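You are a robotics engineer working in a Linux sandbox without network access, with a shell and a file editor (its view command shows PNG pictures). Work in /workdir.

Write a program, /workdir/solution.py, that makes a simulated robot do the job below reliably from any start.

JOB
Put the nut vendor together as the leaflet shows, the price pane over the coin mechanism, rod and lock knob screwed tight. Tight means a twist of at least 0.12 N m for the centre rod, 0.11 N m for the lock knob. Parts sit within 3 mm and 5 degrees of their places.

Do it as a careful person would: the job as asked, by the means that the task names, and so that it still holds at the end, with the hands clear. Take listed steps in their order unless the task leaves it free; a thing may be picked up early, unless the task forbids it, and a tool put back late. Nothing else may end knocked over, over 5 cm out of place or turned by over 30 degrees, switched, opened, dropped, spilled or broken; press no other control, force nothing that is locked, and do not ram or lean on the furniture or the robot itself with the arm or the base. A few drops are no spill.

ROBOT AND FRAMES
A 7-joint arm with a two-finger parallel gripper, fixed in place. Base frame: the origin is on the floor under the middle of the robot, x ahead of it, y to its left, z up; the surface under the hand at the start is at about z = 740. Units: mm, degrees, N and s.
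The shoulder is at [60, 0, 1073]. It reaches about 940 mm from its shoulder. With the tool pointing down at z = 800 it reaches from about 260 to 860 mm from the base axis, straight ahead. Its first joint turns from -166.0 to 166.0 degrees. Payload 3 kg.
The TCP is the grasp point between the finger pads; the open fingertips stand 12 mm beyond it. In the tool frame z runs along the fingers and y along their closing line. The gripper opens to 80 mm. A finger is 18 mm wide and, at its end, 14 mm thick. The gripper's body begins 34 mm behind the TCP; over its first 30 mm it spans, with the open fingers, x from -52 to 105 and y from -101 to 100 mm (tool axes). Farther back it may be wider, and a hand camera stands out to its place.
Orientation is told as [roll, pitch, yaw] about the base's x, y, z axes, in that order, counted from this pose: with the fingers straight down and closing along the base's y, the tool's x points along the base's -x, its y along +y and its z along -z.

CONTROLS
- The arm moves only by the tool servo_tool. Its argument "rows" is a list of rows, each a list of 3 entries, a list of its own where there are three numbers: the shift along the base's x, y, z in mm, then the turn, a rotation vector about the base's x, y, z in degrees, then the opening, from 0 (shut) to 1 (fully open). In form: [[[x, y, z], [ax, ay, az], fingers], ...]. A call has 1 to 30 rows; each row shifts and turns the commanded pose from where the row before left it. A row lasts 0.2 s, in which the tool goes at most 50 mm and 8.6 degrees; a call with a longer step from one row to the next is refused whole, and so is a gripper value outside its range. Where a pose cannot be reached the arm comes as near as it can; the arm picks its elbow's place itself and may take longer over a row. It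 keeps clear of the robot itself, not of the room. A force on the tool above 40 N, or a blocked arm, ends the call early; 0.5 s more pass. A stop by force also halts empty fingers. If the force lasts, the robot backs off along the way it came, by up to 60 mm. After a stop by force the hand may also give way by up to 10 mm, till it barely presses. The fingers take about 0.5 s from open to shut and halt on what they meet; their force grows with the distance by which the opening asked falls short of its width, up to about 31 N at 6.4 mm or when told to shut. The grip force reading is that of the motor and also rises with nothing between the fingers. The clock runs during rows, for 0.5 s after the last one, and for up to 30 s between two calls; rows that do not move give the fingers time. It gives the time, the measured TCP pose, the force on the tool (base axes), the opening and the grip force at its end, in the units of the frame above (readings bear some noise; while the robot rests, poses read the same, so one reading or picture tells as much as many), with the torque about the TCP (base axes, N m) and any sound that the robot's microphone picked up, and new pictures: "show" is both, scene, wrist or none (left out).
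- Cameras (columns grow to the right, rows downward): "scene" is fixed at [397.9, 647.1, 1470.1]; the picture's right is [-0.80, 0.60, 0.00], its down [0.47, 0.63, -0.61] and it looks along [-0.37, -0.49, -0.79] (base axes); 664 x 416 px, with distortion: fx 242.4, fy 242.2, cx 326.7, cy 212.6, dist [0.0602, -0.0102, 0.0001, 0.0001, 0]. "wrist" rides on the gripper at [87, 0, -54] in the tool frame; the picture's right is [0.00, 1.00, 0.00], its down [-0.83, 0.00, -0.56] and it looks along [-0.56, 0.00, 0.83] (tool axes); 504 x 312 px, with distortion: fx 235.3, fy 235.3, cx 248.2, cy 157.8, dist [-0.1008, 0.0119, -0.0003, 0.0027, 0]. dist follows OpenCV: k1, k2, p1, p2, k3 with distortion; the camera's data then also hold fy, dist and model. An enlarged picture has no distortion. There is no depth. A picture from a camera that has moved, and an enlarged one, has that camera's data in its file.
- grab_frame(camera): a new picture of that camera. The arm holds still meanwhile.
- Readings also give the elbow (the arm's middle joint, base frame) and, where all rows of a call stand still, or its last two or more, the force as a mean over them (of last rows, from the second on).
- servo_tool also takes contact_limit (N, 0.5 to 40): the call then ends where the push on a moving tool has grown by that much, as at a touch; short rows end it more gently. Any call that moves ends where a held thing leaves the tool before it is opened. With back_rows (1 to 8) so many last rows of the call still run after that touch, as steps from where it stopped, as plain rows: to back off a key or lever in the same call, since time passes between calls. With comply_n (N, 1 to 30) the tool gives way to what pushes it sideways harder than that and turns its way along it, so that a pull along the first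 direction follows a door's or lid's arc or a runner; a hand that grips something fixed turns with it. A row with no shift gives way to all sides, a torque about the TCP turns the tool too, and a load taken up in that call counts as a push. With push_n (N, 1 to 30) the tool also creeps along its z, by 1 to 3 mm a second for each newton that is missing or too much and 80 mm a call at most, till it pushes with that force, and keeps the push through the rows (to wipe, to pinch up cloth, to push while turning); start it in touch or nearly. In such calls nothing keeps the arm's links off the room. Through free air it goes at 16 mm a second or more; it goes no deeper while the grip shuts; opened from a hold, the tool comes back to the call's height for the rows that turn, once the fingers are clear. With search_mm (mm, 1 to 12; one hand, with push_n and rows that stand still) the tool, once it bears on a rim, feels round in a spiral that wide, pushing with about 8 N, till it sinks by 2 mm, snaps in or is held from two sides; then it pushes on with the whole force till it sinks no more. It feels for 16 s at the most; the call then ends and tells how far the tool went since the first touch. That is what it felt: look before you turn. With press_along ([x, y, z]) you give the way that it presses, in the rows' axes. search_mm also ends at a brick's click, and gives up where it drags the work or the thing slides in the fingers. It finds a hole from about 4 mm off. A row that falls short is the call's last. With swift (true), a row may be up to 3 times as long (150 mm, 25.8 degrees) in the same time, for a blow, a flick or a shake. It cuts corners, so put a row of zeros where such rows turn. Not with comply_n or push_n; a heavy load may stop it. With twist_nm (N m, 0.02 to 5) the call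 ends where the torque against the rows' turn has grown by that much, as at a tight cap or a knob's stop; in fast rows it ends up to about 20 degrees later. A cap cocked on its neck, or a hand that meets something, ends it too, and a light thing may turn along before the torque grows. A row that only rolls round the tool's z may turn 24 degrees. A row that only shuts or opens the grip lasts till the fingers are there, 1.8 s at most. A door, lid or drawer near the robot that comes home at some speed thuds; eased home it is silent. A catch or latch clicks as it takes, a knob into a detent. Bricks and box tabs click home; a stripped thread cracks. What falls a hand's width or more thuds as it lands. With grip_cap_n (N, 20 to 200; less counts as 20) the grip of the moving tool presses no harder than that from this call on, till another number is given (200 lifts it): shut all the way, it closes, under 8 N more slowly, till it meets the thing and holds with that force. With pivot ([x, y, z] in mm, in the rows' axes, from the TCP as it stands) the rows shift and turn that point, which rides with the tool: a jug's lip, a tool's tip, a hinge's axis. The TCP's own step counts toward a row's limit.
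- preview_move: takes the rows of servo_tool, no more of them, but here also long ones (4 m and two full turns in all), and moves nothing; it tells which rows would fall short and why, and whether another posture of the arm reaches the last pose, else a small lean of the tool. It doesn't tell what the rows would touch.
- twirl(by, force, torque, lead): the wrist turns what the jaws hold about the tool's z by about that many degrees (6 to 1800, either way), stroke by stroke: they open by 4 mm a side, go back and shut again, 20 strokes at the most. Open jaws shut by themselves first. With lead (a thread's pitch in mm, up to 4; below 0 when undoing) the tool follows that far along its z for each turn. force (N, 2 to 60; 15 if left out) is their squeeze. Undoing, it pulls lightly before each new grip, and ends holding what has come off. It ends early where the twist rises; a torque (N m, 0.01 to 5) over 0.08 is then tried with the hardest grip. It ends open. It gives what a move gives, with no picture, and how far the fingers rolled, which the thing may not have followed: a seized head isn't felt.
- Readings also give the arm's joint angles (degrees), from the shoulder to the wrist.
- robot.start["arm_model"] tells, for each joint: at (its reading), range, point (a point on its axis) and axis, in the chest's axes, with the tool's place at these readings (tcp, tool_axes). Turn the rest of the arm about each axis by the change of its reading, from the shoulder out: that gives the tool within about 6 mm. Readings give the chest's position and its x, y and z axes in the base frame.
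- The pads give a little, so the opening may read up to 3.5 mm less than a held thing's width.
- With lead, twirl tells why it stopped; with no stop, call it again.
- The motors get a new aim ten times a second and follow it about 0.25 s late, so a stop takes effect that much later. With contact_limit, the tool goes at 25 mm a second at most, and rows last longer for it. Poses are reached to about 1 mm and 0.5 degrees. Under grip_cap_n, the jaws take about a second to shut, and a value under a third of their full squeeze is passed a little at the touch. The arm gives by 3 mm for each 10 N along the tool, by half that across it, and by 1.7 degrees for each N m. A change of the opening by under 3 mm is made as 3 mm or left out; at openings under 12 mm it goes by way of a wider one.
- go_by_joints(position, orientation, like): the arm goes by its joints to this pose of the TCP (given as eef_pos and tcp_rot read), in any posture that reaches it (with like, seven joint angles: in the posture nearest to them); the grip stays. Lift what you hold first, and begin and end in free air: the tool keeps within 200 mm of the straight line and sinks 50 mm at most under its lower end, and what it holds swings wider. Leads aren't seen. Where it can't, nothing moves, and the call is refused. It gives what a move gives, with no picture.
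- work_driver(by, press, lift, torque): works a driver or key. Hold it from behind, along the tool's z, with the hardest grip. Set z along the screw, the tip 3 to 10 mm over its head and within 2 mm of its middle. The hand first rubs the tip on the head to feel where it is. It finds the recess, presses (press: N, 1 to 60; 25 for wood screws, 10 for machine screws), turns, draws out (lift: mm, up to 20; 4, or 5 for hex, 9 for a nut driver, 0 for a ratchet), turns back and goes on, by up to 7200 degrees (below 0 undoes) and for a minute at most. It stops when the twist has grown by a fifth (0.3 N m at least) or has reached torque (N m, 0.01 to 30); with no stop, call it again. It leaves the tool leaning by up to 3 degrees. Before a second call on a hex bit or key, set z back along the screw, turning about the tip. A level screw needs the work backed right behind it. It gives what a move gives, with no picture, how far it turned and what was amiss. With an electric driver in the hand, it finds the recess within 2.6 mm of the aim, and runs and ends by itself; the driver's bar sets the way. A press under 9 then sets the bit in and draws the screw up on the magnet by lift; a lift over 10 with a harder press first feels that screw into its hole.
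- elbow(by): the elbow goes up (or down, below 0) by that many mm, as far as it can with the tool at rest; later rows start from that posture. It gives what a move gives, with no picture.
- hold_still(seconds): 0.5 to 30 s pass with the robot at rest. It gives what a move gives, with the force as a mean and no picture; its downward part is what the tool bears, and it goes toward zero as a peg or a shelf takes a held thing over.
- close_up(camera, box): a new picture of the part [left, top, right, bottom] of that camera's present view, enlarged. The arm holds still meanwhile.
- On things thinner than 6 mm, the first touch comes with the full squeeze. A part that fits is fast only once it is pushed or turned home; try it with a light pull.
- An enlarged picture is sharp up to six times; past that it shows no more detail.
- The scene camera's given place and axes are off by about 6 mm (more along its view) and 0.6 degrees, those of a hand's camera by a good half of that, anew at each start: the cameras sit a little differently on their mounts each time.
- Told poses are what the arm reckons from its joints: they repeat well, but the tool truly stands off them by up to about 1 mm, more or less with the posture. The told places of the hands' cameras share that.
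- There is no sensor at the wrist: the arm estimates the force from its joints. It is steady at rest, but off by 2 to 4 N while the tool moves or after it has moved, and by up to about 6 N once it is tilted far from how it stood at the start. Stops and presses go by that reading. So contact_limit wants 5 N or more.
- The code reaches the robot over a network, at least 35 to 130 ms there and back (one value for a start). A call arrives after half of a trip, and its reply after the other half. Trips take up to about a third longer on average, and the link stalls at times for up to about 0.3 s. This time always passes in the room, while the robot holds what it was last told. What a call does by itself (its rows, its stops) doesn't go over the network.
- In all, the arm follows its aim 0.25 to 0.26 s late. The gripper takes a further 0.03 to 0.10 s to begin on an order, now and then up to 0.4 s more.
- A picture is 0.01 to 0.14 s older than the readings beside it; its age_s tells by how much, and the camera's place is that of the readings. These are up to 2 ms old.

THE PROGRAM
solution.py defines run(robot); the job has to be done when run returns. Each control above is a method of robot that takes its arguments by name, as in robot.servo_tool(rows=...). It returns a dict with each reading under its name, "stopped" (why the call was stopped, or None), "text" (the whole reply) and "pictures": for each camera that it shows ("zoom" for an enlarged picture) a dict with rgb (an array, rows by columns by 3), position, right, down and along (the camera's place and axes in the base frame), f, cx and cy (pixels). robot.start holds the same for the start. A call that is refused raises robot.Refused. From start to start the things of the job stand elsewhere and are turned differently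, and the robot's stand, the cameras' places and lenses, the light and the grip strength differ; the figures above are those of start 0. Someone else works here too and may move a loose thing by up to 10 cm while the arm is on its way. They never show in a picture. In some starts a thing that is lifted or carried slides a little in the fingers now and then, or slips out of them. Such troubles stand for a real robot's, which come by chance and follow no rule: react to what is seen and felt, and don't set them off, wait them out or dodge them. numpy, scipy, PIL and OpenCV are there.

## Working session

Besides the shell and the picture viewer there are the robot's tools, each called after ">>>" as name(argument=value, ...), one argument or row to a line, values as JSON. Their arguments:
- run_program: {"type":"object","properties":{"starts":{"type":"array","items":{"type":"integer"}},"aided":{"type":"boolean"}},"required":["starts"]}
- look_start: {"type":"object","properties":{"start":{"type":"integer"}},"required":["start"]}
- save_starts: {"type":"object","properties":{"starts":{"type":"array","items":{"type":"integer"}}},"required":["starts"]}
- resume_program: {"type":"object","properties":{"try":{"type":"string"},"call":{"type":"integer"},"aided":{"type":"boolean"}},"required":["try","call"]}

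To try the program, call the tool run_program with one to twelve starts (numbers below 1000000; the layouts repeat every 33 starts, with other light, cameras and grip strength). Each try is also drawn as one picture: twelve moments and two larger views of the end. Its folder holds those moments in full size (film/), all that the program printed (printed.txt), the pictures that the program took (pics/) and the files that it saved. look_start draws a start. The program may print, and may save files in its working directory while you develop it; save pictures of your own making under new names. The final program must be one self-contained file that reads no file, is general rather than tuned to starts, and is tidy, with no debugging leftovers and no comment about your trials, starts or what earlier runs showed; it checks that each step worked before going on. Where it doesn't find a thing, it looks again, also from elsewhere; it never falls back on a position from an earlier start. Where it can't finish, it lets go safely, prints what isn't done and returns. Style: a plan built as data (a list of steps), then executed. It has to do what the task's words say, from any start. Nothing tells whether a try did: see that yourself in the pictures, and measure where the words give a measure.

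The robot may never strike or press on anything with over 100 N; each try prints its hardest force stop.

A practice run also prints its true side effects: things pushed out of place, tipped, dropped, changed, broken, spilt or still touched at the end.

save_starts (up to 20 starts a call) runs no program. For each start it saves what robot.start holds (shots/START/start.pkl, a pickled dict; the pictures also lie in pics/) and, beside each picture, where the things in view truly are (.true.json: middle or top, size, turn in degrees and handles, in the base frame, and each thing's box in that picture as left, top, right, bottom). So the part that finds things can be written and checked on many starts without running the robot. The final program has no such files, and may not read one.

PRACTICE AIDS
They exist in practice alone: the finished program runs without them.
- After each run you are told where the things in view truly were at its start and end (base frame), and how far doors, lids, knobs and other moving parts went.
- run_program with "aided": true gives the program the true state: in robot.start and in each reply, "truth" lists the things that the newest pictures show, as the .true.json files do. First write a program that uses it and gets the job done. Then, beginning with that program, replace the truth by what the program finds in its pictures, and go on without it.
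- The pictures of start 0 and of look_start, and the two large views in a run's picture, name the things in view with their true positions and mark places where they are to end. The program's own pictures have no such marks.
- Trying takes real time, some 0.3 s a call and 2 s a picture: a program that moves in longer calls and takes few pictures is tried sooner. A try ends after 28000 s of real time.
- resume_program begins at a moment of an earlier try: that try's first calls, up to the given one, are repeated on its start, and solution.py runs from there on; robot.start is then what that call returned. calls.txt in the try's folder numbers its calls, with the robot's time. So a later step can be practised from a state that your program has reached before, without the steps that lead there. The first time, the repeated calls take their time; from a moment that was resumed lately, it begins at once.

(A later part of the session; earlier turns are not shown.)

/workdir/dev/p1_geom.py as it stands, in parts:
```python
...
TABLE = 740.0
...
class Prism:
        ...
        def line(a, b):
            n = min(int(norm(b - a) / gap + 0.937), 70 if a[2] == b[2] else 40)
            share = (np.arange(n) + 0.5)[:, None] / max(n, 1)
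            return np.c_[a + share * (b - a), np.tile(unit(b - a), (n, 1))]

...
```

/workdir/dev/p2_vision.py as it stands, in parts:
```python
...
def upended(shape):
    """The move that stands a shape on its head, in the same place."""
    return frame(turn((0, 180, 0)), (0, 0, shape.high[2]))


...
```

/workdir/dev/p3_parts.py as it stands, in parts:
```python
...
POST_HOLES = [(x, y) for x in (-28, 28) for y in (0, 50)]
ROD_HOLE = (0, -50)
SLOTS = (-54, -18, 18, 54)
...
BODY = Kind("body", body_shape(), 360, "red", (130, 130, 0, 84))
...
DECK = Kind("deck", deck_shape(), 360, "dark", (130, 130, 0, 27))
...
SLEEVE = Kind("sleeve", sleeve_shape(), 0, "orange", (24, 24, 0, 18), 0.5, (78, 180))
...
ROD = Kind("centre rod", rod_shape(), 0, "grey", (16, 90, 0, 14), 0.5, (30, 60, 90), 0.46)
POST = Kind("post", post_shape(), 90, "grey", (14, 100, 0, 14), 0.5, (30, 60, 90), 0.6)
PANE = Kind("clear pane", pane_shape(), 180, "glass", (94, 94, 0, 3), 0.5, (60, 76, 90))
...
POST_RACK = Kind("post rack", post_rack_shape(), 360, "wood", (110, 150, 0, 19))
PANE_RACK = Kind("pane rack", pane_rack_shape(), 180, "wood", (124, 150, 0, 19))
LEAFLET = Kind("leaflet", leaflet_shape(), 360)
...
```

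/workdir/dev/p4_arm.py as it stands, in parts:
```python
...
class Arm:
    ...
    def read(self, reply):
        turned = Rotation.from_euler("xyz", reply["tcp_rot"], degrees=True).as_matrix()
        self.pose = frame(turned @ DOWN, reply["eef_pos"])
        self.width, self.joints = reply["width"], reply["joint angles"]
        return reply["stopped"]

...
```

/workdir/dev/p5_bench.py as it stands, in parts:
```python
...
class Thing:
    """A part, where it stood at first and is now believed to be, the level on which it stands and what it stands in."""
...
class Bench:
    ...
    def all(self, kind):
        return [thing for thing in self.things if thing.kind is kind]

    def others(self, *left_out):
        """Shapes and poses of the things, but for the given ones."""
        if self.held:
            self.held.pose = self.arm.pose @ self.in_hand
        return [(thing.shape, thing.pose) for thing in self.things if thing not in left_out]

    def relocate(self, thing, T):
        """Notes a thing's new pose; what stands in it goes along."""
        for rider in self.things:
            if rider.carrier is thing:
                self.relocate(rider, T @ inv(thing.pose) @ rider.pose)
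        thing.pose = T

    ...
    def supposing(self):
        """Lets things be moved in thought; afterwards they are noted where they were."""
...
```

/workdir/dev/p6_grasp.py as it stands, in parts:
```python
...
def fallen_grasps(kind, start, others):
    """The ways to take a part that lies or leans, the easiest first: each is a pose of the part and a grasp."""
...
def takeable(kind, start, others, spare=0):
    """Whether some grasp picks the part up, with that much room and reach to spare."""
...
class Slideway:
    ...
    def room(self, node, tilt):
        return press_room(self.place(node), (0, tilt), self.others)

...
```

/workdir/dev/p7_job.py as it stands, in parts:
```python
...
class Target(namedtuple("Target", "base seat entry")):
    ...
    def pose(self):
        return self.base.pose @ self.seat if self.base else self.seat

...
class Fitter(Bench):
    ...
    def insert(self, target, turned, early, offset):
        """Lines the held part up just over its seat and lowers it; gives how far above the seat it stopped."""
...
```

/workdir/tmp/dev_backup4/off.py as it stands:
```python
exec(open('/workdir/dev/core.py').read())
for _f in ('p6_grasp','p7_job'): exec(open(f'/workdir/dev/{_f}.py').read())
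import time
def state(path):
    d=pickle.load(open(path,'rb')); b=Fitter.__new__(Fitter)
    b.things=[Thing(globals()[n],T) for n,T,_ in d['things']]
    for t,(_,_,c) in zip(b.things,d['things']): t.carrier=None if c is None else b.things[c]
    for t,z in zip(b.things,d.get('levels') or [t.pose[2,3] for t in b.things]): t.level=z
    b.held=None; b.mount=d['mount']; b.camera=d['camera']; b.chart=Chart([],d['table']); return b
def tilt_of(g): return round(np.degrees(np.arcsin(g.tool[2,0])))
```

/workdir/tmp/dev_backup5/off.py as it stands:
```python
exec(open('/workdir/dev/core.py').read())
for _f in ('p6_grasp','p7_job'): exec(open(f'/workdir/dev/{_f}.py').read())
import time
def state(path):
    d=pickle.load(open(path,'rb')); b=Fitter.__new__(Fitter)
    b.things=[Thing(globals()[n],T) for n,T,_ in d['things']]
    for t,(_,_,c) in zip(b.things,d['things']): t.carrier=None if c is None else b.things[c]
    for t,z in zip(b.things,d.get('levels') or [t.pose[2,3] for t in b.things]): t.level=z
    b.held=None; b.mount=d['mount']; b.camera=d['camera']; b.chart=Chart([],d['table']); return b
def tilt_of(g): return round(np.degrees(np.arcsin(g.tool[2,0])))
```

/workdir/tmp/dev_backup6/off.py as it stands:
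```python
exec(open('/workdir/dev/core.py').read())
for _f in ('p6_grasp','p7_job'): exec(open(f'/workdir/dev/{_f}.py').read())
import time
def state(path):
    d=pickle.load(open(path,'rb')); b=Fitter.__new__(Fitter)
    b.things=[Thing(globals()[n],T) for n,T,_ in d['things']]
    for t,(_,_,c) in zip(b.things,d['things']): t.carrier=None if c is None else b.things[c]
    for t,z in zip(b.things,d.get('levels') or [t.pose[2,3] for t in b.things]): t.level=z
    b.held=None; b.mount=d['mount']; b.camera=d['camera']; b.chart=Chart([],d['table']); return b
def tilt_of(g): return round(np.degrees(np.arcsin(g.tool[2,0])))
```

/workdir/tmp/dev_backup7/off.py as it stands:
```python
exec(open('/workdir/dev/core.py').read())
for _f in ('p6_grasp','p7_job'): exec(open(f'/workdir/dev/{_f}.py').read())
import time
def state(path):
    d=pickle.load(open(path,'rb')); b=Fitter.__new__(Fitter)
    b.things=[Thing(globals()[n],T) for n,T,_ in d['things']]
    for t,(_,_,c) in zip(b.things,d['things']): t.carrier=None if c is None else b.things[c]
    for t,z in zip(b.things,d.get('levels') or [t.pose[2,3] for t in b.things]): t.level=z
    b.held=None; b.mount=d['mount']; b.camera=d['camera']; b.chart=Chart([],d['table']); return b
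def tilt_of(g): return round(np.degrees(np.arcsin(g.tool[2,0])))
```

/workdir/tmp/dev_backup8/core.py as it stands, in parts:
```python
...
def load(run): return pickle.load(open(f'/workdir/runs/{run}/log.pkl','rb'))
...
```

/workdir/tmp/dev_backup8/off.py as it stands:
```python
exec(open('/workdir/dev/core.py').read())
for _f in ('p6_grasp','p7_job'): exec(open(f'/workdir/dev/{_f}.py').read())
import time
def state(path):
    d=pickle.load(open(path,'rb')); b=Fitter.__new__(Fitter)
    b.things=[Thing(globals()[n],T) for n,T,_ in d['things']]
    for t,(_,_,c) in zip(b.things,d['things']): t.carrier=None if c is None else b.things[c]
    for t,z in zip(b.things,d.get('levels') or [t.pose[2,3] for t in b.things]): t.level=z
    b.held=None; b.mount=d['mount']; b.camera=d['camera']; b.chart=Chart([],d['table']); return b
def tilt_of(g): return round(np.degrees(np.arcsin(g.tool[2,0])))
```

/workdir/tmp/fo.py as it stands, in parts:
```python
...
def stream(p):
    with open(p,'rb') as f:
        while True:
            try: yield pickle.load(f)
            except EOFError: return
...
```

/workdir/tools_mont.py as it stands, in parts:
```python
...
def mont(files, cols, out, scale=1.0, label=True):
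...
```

```bash
cd /workdir; ls runs/051_start28 runs/051_start28/pics | head -30; grep -n -i "left the\|thud\|stopped" runs/051_start28/calls.txt | cut -c1-250 | head -20; head -c 600 runs/051_start28/calls.txt
```

```text
runs/051_start28:
calls.txt
film
film.png
pics
printed.txt
solution.py

runs/051_start28/pics:
000_scene.json
000_scene.png
000_wrist.json
000_wrist.png
002_zoom.json
002_zoom.png
005_zoom.json
005_zoom.png
007_zoom.json
007_zoom.png
012_zoom.json
012_zoom.png
015_zoom.json
015_zoom.png
018_zoom.json
018_zoom.png
020_zoom.json
020_zoom.png
025_zoom.json
025_zoom.png
028_zoom.json
1 4.4 s servo_tool
2 4.5 s close_up
3 6.8 s servo_tool
4 6.9 s close_up
5 9.3 s servo_tool
6 9.4 s close_up
7 10.8 s servo_tool
8 13.7 s go_by_joints
9 17.7 s servo_tool
10 17.8 s close_up
11 20.2 s servo_tool
12 20.3 s close_up
13 26.9 s servo_tool
14 26.9 s close_up
15 29.5 s servo_tool
16 29.6 s close_up
17 31.2 s servo_tool
18 33.5 s go_by_joints
19 36.6 s servo_tool
20 36.7 s close_up
21 39.3 s servo_tool
22 39.4 s close_up
23 44.6 s servo_tool
24 44.7 s close_up
25 52.9 s servo_tool
26 53.0 s close_up
27 57.0 s servo_tool
28 57.1 s close_up
29 60.9 s servo_tool
30 60.9 s close_up
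31 64.9
```

View /workdir/runs/051_start28/film.png

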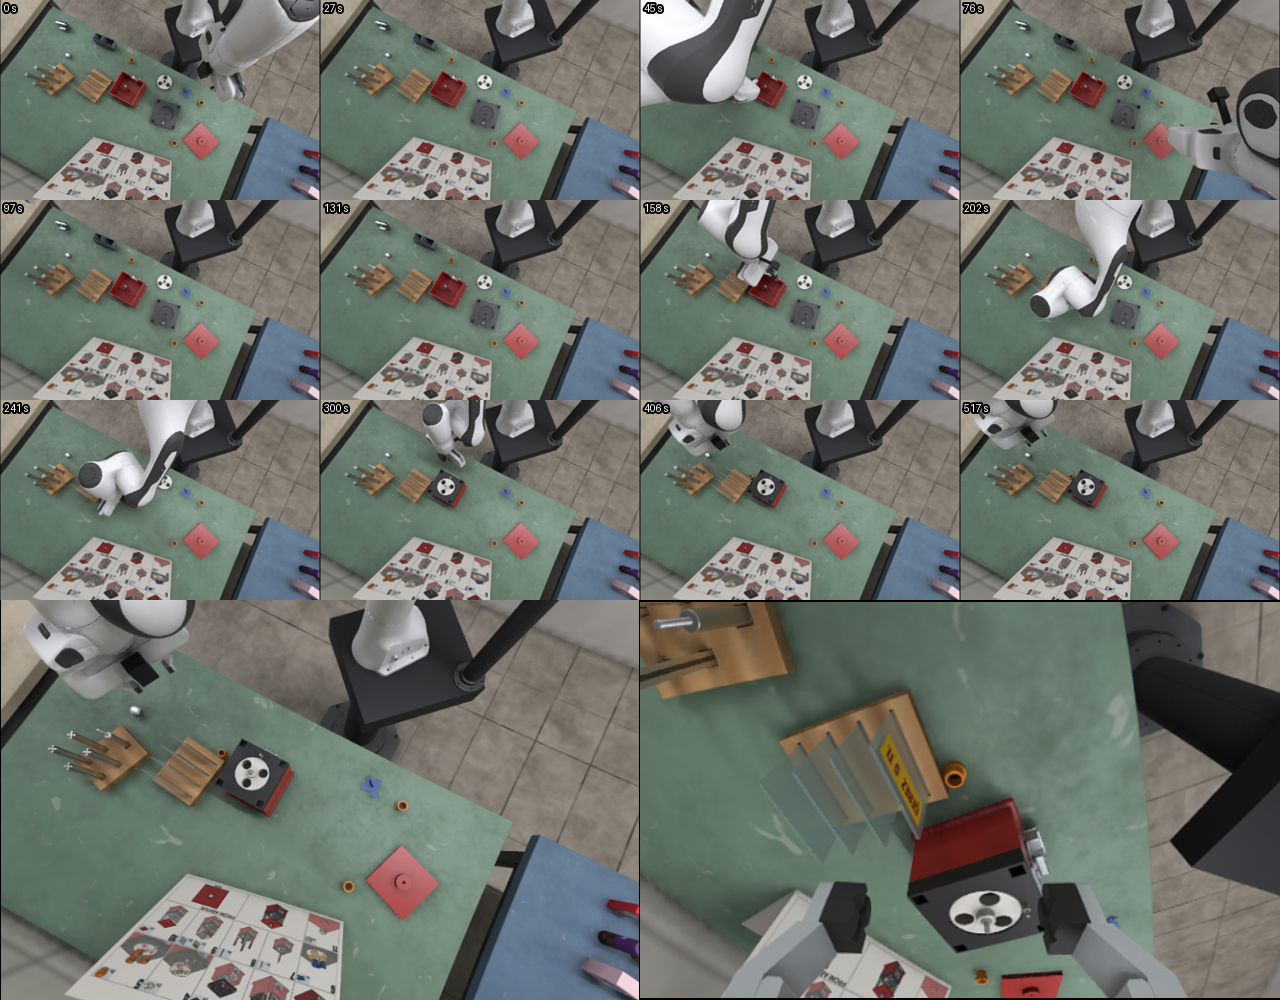

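View /workdir/runs/051_start26/film.png

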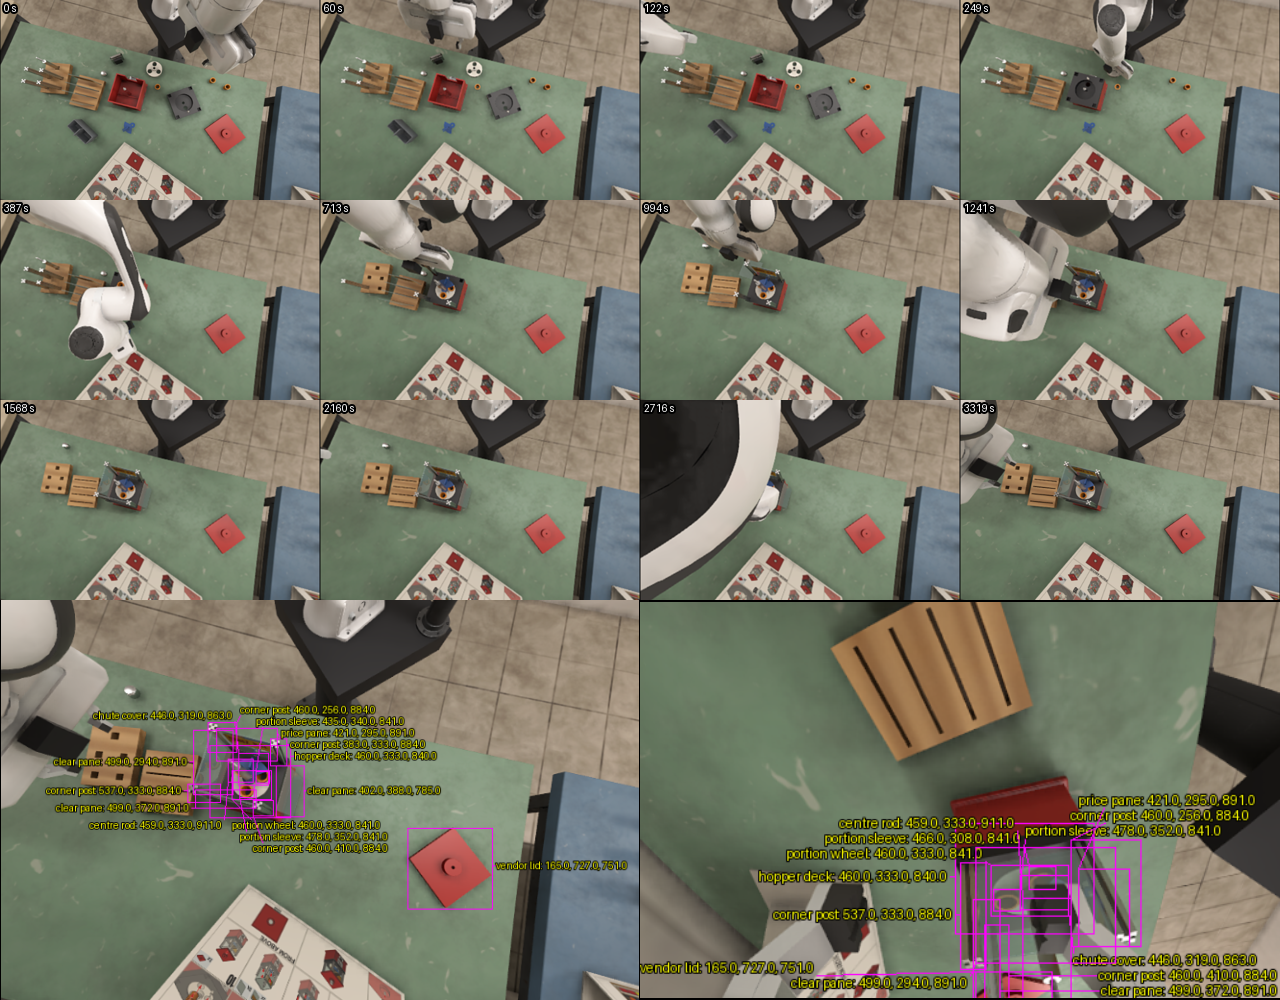

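```bash
cd /workdir; cat sheet.sh tools_mont.py | head -40; awk '$2>285 && $2<375' runs/051_start28/calls.txt | tr '\n' ';' | sed 's/servo_tool/S/g; s/close_up/C/g; s/ s / /g'; echo; ls runs/051_start28/pics | grep png | tr '\n' ' ' | sed 's/_zoom.png//g'; echo; awk '$2>960 && $2<1150' runs/051_start26/calls.txt | tr '\n' ';' | sed 's/servo_tool/S/g; s/close_up/C/g; s/ s / /g';  ls runs/051_start26/pics | grep png | wc -l; cat runs/051_start26/pics/002_zoom.json
```

```text
#!/bin/bash
# sheet.sh run from to [cols] [scale]: overlays of calls from..to
python3 - "$@" <<'P'
import sys,glob,os; sys.path.insert(0,'/workdir')
from tools_mont import *
run,a,b=sys.argv[1],int(sys.argv[2]),int(sys.argv[3])
f=[x for x in sorted(glob.glob(f'/workdir/runs/{run}/dbg/*.jpg')) if a<=int(os.path.basename(x)[:4])<=b]
mont(f,int(sys.argv[4]) if len(sys.argv)>4 else 3,'/workdir/tmp/m.png',float(sys.argv[5]) if len(sys.argv)>5 else 1,False)
P
import sys, cv2, numpy as np
def mont(files, cols, out, scale=1.0, label=True):
    ims=[]
    for f in files:
        im=cv2.imread(f) if isinstance(f,str) else f
        if scale!=1: im=cv2.resize(im,None,fx=scale,fy=scale,interpolation=cv2.INTER_CUBIC if scale>1 else cv2.INTER_AREA)
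        if label and isinstance(f,str):
            im=im.copy(); cv2.putText(im,'/'.join(f.split('/')[-3:]).replace('pics/',''),(3,12),0,0.4,(0,255,255),1)
        ims.append(im)
    h=max(i.shape[0] for i in ims); w=max(i.shape[1] for i in ims)
    rows=(len(ims)+cols-1)//cols
    M=np.zeros((rows*h,cols*w,3),np.uint8)
    for k,i in enumerate(ims):
        M[k//cols*h:k//cols*h+i.shape[0],k%cols*w:k%cols*w+i.shape[1]]=i
    cv2.imwrite(out,M)
if __name__=='__main__':
    mont(sys.argv[4:],int(sys.argv[2]),sys.argv[1],float(sys.argv[3]))
146 286.8 S;147 286.9 C;148 293.9 S;149 294.0 C;150 296.7 S;151 297.7 S;152 297.7 C;153 299.8 S;154 302.0 S;155 303.0 S;156 305.6 S;157 308.6 S;158 308.7 C;159 311.5 S;160 311.6 C;161 315.0 S;162 315.1 C;163 333.2 S;164 333.2 C;165 336.7 S;166 336.8 C;167 340.6 S;168 340.7 C;169 343.7 S;170 343.8 C;171 347.3 S;172 347.3 C;173 370.1 S;174 372.7 S;
000_scene.png 000_wrist.png 002 005 007 012 015 018 020 025 028 031 034 036 039 041 044 047 052 055 060 063 065 066 069 071 074 077 078 082 085 091 092 094 095 103 106 109 113 114 116 117 126 129 132 137 138 140 141 150 156 159 163 164 166 167 178 180 183 190 192 194 197 199 201 203 205 210 212 214 219 221 223 228 230 232 237 239 241 
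437 960.1 S;438 960.2 C;439 994.1 S;440 997.6 S;441 1000.3 S;442 1006.9 S;443 1007.8 S;444 1009.2 S;445 1012.1 S;446 1015.0 go_by_joints;447 1018.8 S;448 1018.8 C;449 1021.8 S;450 1021.9 C;451 1025.3 S;452 1025.3 C;453 1058.3 S;454 1061.7 S;455 1064.4 S;456 1065.3 S;457 1066.7 S;458 1073.4 S;459 1074.2 S;460 1074.2 C;461 1077.2 S;462 1079.6 S;463 1081.3 go_by_joints;464 1085.1 S;465 1085.1 C;466 1088.5 S;467 1088.6 C;468 1119.6 S;469 1122.1 S;470 1126.6 S;471 1126.7 C;472 1130.1 S;473 1130.1 C;474 1133.7 S;475 1133.8 C;476 1136.8 S;477 1136.8 C;478 1140.2 S;479 1140.3 C;401
{"position": [118.4, 330.6, 1250.3], "right": [-0.9843, 0.1763, 0.0025], "down": [0.1714, 0.9538, 0.247], "along": [0.0412, 0.2436, -0.969], "f": 194.3, "cx": 251.8, "cy": 157.9, "age_s": 0.035}
```

```bash
cd /workdir; awk '$1>=385 && $1<=440' runs/051_start26/calls.txt | tr '\n' ';' | sed 's/servo_tool/S/g; s/close_up/C/g; s/ s / /g'; echo; python3 - <<'E'
import glob,json,sys
from tools_mont import *
for run,lo,hi,out in (('051_start26',412,438,'a'),('051_start28',147,172,'b')):
    calls=[l.split() for l in open(f'runs/{run}/calls.txt')]; cs=[int(c[0]) for c in calls if c[-1]=='close_up']
    fs=sorted(glob.glob(f'runs/{run}/pics/*_zoom.png'),key=lambda f:int(f.split('/')[-1].split('_')[0]))
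    print(len(cs),len(fs))
    sel=[(c,f) for c,f in zip(cs,fs) if lo<=c<=hi]
    for c,f in sel: j=json.load(open(f[:-3]+'json')); print(c,f.split('/')[-1],j['position'],j['f'])
    mont([f for c,f in sel][-12:],4,f'tmp/{out}.png',0.7)
E
```

```text
385 799.1 S;386 799.1 C;387 806.3 S;388 807.6 S;389 807.7 C;390 810.5 S;391 811.5 S;392 813.4 S;393 820.2 S;394 821.0 S;395 823.5 S;396 826.4 S;397 826.4 C;398 830.4 S;399 830.5 C;400 834.4 S;401 834.4 C;402 837.4 S;403 837.5 C;404 840.9 S;405 841.0 C;406 875.3 S;407 875.5 C;408 894.7 S;409 897.2 S;410 897.3 C;411 900.0 S;412 900.9 S;413 901.0 C;414 905.0 S;415 911.7 S;416 914.2 S;417 914.3 C;418 915.7 S;419 915.8 C;420 916.9 S;421 918.0 S;422 919.2 S;423 920.4 S;424 921.8 S;425 922.6 S;426 923.6 S;427 926.1 S;428 934.6 S;429 939.5 S;430 942.2 S;431 947.4 S;432 948.7 S;433 953.6 S;434 953.6 C;435 956.6 S;436 956.7 C;437 960.1 S;438 960.2 C;439 994.1 S;440 997.6 S;
399 399
413 461_zoom.png [591.8, 136.8, 820.8] 654.0
417 465_zoom.png [539.2, -53.6, 845.8] 625.5
419 467_zoom.png [539.7, -52.4, 832.2] 623.5
434 483_zoom.png [444.9, 156.9, 1155.9] 695.5
436 485_zoom.png [317.0, 104.2, 998.5] 561.7
438 487_zoom.png [536.3, 12.3, 998.2] 561.7
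77 77
147 178_zoom.png [461.5, 218.7, 955.1] 414.6
149 180_zoom.png [365.1, 85.7, 865.7] 937.9
152 183_zoom.png [366.1, 85.2, 821.0] 777.9
158 190_zoom.png [456.6, 200.6, 1160.5] 1401.4
160 192_zoom.png [332.0, 137.7, 1010.9] 1256.7
162 194_zoom.png [559.5, 63.2, 1011.3] 1252.2
164 197_zoom.png [454.8, 199.6, 1159.6] 194.3
166 199_zoom.png [496.1, 185.5, 1159.8] 194.3
168 201_zoom.png [542.0, 182.2, 1159.6] 1356.7
170 203_zoom.png [412.7, 134.0, 1003.0] 1196.8
172 205_zoom.png [631.1, 34.8, 1003.0] 1189.7
```

View /workdir/tmp/a.png

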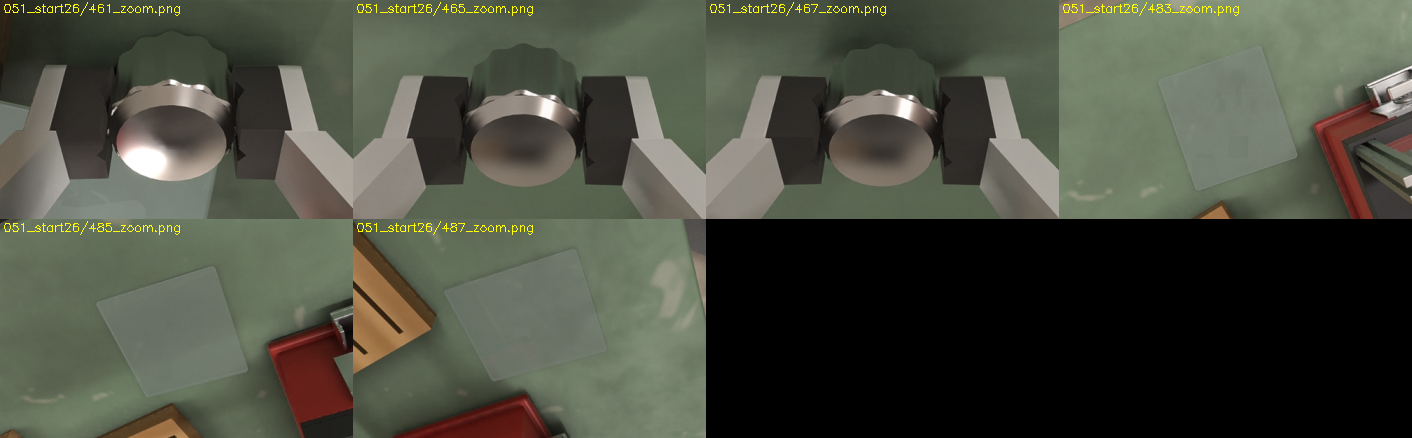

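View /workdir/tmp/b.png

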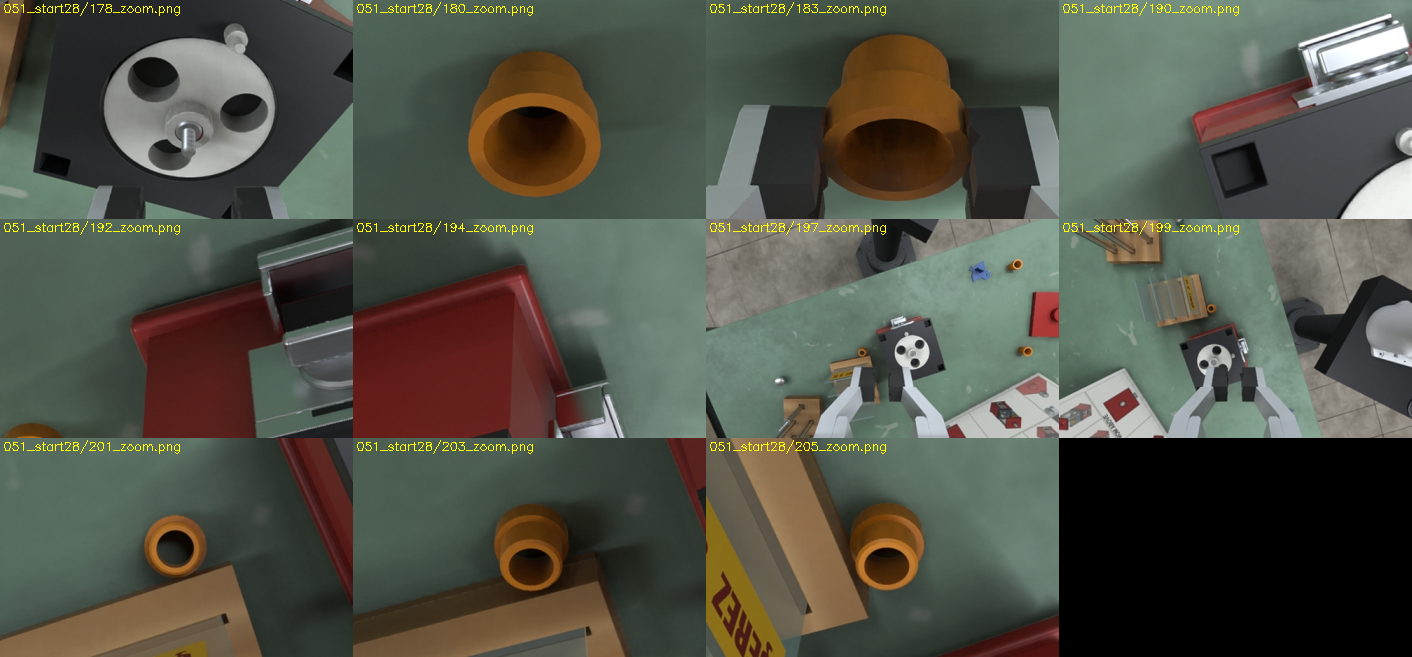

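```bash
cd /workdir; awk '$1>=478 && $1<=560' runs/051_start26/calls.txt | tr '\n' ';' | sed 's/servo_tool/S/g; s/close_up/C/g; s/ s / /g'; echo; cat > tmp/ps.py <<'E'
import glob,json,sys
sys.path.insert(0,'/workdir')
from tools_mont import *
run,lo,hi=sys.argv[1],int(sys.argv[2]),int(sys.argv[3])
calls=[l.split() for l in open(f'runs/{run}/calls.txt')]; cs=[int(c[0]) for c in calls if c[-1]=='close_up']
fs=sorted(glob.glob(f'runs/{run}/pics/*_zoom.png'),key=lambda f:int(f.split('/')[-1].split('_')[0]))
ims=[]
for c,f in zip(cs,fs):
    if lo<=c<=hi:
        j=json.load(open(f[:-3]+'json')); im=cv2.imread(f); cv2.putText(im,f"{c} {np.round(j['position']).astype(int).tolist()}",(3,22),0,0.8,(0,255,255),2); ims.append(im)
mont(ims,5,'tmp/m.png',float(sys.argv[4]) if len(sys.argv)>4 else 0.55,False); print(len(ims))
E
python3 tmp/ps.py 051_start26 465 535
```

```text
478 1140.2 S;479 1140.3 C;480 1174.7 S;481 1174.7 C;482 1178.5 S;483 1178.6 C;484 1183.2 S;485 1186.4 S;486 1189.3 S;487 1191.2 S;488 1192.6 S;489 1197.5 S;490 1199.8 S;491 1202.2 S;492 1203.4 S;493 1205.4 S;494 1208.8 S;495 1211.3 go_by_joints;496 1218.0 S;497 1219.3 S;498 1222.5 S;499 1225.6 go_by_joints;500 1231.4 S;501 1231.5 C;502 1231.5 C;503 1232.7 S;504 1232.7 C;505 1232.8 C;506 1232.8 C;507 1236.6 S;508 1236.7 C;509 1237.1 C;510 1237.1 C;511 1238.1 S;512 1239.3 S;513 1240.6 S;514 1241.7 S;515 1242.9 S;516 1244.1 S;517 1245.2 S;518 1251.8 S;519 1253.8 S;520 1254.6 S;521 1255.5 S;522 1258.1 S;523 1258.2 C;524 1265.0 S;525 1266.3 S;526 1266.4 C;527 1268.1 S;528 1268.1 C;529 1269.6 S;530 1269.7 C;531 1272.5 S;532 1273.5 S;533 1275.4 S;534 1281.3 S;535 1281.4 C;536 1281.5 C;537 1283.2 S;538 1283.3 C;539 1283.4 C;540 1283.4 C;541 1287.2 S;542 1287.2 C;543 1287.7 C;544 1287.8 C;545 1288.8 S;546 1289.9 S;547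 1291.1 S;548 1297.6 S;549 1299.8 S;550 1300.6 S;551 1301.5 S;552 1304.1 S;553 1304.1 C;554 1308.5 S;555 1308.5 C;556 1311.3 S;557 1312.3 S;558 1314.2 S;559 1320.9 S;560 1321.8 S;
22
```

View /workdir/tmp/m.png

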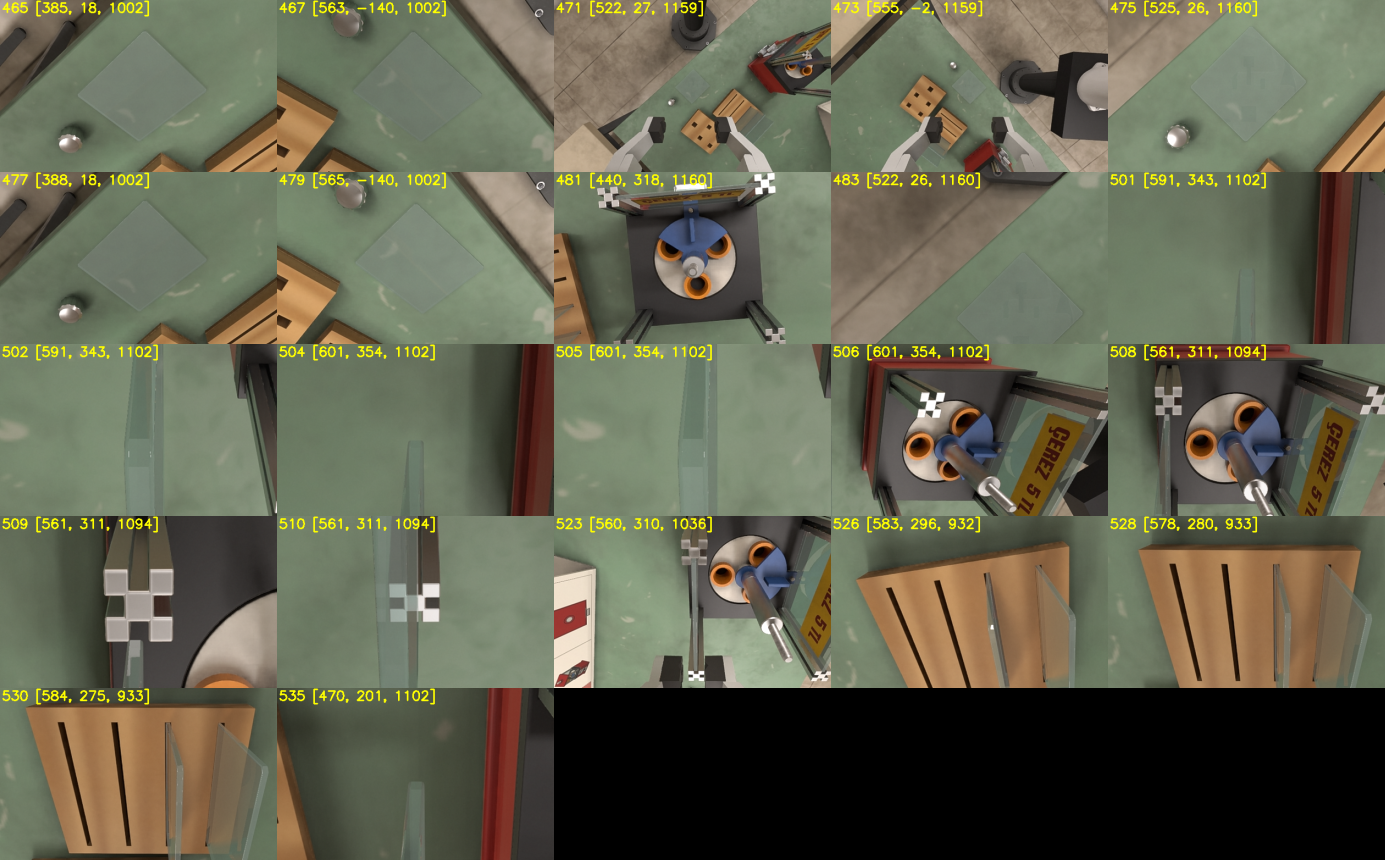

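```bash
cd /workdir; awk '$1>=556 && $1<=610' runs/051_start26/calls.txt | tr '\n' ';' | sed 's/servo_tool/S/g; s/close_up/C/g; s/ s / /g'; echo; python3 tmp/ps.py 051_start26 553 600 0.6
```

```text
556 1311.3 S;557 1312.3 S;558 1314.2 S;559 1320.9 S;560 1321.8 S;561 1324.4 S;562 1326.8 S;563 1326.8 C;564 1330.2 S;565 1330.3 C;566 1333.9 S;567 1334.1 C;568 1336.9 S;569 1336.9 C;570 1341.0 S;571 1341.0 C;572 1370.2 S;573 1370.2 C;574 1373.2 S;575 1373.3 C;576 1377.3 S;577 1377.4 C;578 1404.4 S;579 1404.5 C;580 1406.9 S;581 1406.9 C;582 1410.3 S;583 1410.4 C;584 1435.2 S;585 1435.2 C;586 1437.6 S;587 1437.7 C;588 1441.1 S;589 1441.2 C;590 1473.2 S;591 1473.3 C;592 1475.5 S;593 1475.7 C;594 1478.1 S;595 1478.2 C;596 1481.6 S;597 1481.7 C;598 1488.7 S;599 1489.5 S;600 1489.5 C;601 1491.9 S;602 1492.0 C;603 1494.4 S;604 1494.4 C;605 1496.8 S;606 1496.9 C;607 1498.3 S;608 1501.0 go_by_joints;609 1505.3 S;610 1505.3 C;
21
```

View /workdir/tmp/m.png

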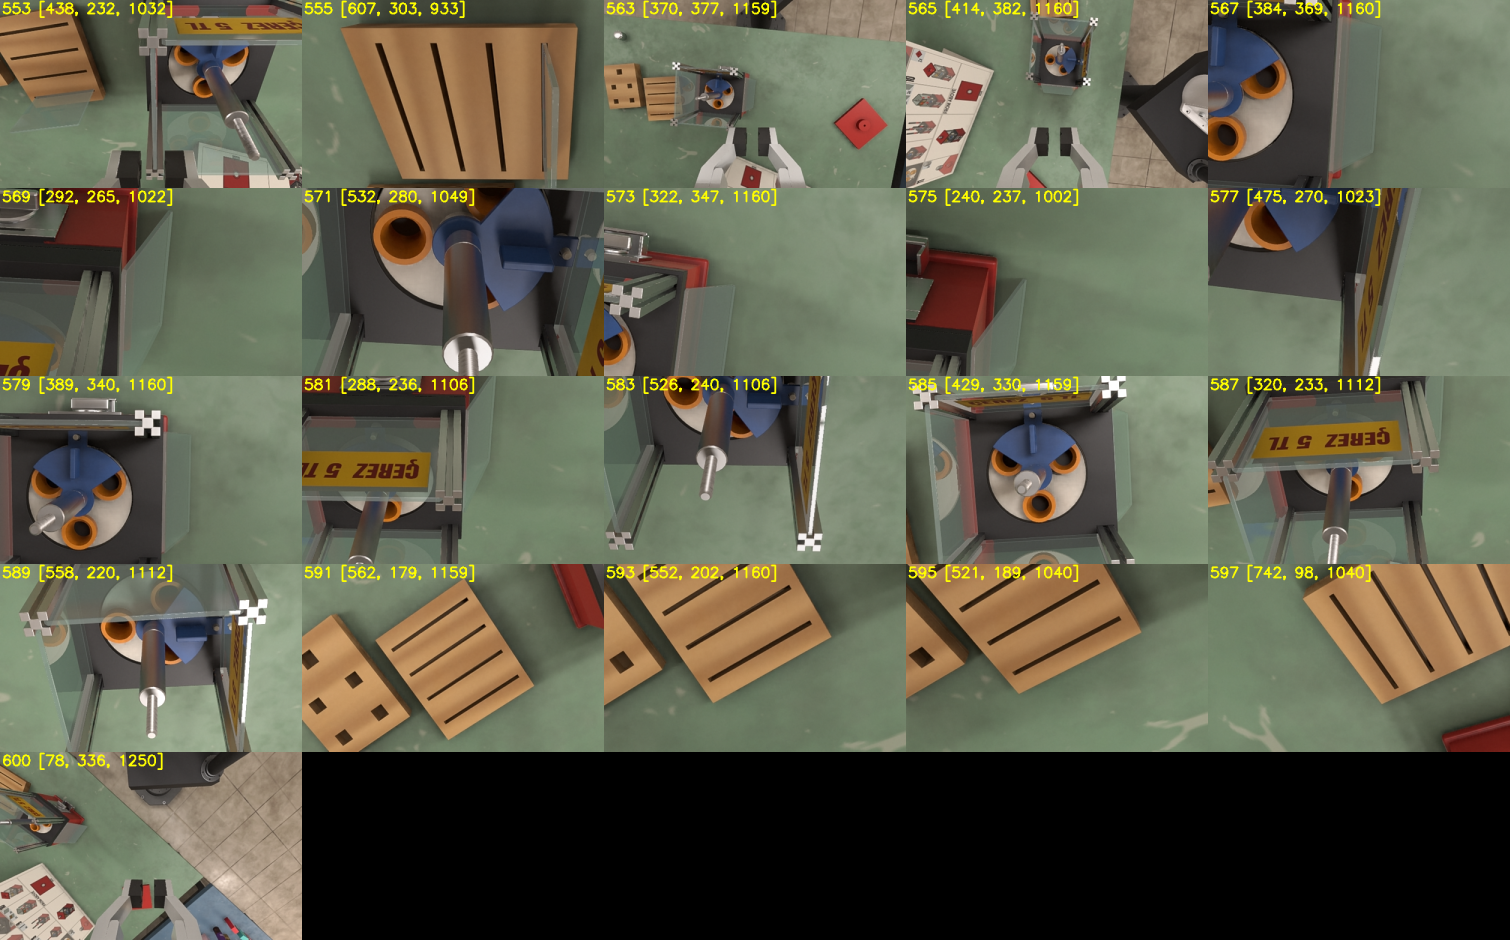

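```bash
cd /workdir; cat > tmp/nook.py <<'E'
exec(open('/workdir/tmp/fo.py').read().split("if __name__")[0])
import json
def from_fits(run,n):
    rs=[r for r in stream(f'/workdir/runs/{run}/fits.pkl') if r['tag']=='fallen' and r['n'][0]==int(n)]
    r=max(rs,key=lambda r:r['share']); kind=globals()[r['name']]
    b=state(f'/workdir/runs/{run}/state0.pkl'); b.things=[Thing(globals()[nm],T) for nm,T in r['others']]
    for t in b.things:
        if t.shape.tall and t.kind is not BODY and t.kind is not LEAFLET and t.pose[2,3]>TABLE+3: t.carrier=b.all(PANE_RACK if t.shape.clear else POST_RACK)[0]
    part=Thing(kind,r['pose']); b.things.append(part); return b,part
def case28():
    b=state('/workdir/runs/050_start0/state0.pkl'); b.things=[t for t in b.things if t.kind is LEAFLET]
    def ray(n,px,z):
        j=json.load(open(f'/workdir/runs/051_start28/pics/{n}_zoom.json')); d=np.array(j['along'])+np.array(j['right'])*(px[0]-j['cx'])/j['f']+np.array(j['down'])*(px[1]-j['cy'])/j['f']
        return np.array(j['position'])+d*(z-j['position'][2])/d[2]
    s=ray(201,(250,156),760); v=ray(197,(294,190),860); print(s.round(),v.round())
    body=Thing(BODY,pose(*v[:2],TABLE,-45)); b.things+=[body,Thing(DECK,body.pose@pose(0,0,78.1),carrier=body)]
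    rack=Thing(PANE_RACK,pose(669,215,TABLE,-51)); b.things+=[rack,*[Thing(PANE,rack.pose@pose(0,y,5),TABLE+5,rack) for y in SLOTS]]
    pr=Thing(POST_RACK,pose(874.5,133.5,TABLE,-63)@pose(0,-25)); b.things+=[pr,*[Thing(POST,pr.pose@pose(x,y,5),TABLE+5,pr) for x,y in POST_HOLES],Thing(ROD,pr.pose@pose(*ROD_HOLE,5),TABLE+5,pr)]
    part=Thing(SLEEVE,pose(*s[:2],TABLE)@upended(SLEEVE.shape)); b.things.append(part); return b,part
def cases(): return [case28(),from_fits('050_start5',356),from_fits('050_start14',83)]
if __name__=='__main__':
  for b,part in cases():
    rack=b.all(PANE_RACK)[0]; t0=time.time(); print(part.kind.name,takeable(part.kind,part.pose,b.others(part)),'without panes',takeable(part.kind,part.pose,b.others(part,rack,*b.all(PANE))))
    for length in (21,42,70,100,130,160):
        ok=[]
        for way in range(0,360,30):
            for turned in (0,-24,24) if length<50 else (0,):
                with b.supposing():
                    S=pose(yaw=way)@pose(length,yaw=turned-way); A=rack.pose; B=A@S
                    if min(b.room(rack,T) for T in line(A,B,15)[1:] or [B])<3: continue
                    b.relocate(rack,B)
                    ok.append((way,turned,len(fallen_grasps(part.kind,part.pose,b.others(part)))))
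        print(' ',length,len(ok),[o for o in ok if o[2]],round(time.time()-t0))
E
python3 tmp/nook.py
```

```text
[569. 190. 760.] [490. 291. 860.]
sleeve False without panes True
  21 11 [] 4
  42 15 [(30, 0, 2), (30, 24, 4), (60, 0, 2), (60, 24, 4), (90, 24, 2), (120, 24, 2)] 9
  70 3 [(60, 0, 6), (90, 0, 12), (120, 0, 2)] 10
  100 3 [(60, 0, 16), (90, 0, 18), (120, 0, 16)] 11
  130 2 [(90, 0, 22), (120, 0, 22)] 12
  160 2 [(90, 0, 22), (120, 0, 22)] 12
post False without panes True
  21 25 [] 5
  42 12 [(120, 24, 2)] 7
  70 3 [(90, 0, 4), (120, 0, 6)] 8
  100 2 [(90, 0, 10), (120, 0, 10)] 8
  130 1 [(120, 0, 12)] 8
  160 0 [] 8
lock knob False without panes True
  21 20 [(0, 0, 2), (0, 24, 2), (330, -24, 2)] 4
  42 16 [(0, -24, 10), (0, 24, 4), (30, 0, 10), (30, 24, 6), (60, 0, 4), (60, 24, 2), (90, 0, 2), (300, 0, 2), (330, 0, 4), (330, -24, 6), (330, 24, 6)] 7
  70 4 [(90, 0, 4), (300, 0, 6), (330, 0, 10)] 8
  100 4 [(90, 0, 7), (300, 0, 12), (330, 0, 23)] 9
  130 2 [(270, 0, 6), (300, 0, 16)] 10
  160 2 [(270, 0, 14), (300, 0, 27)] 10
```

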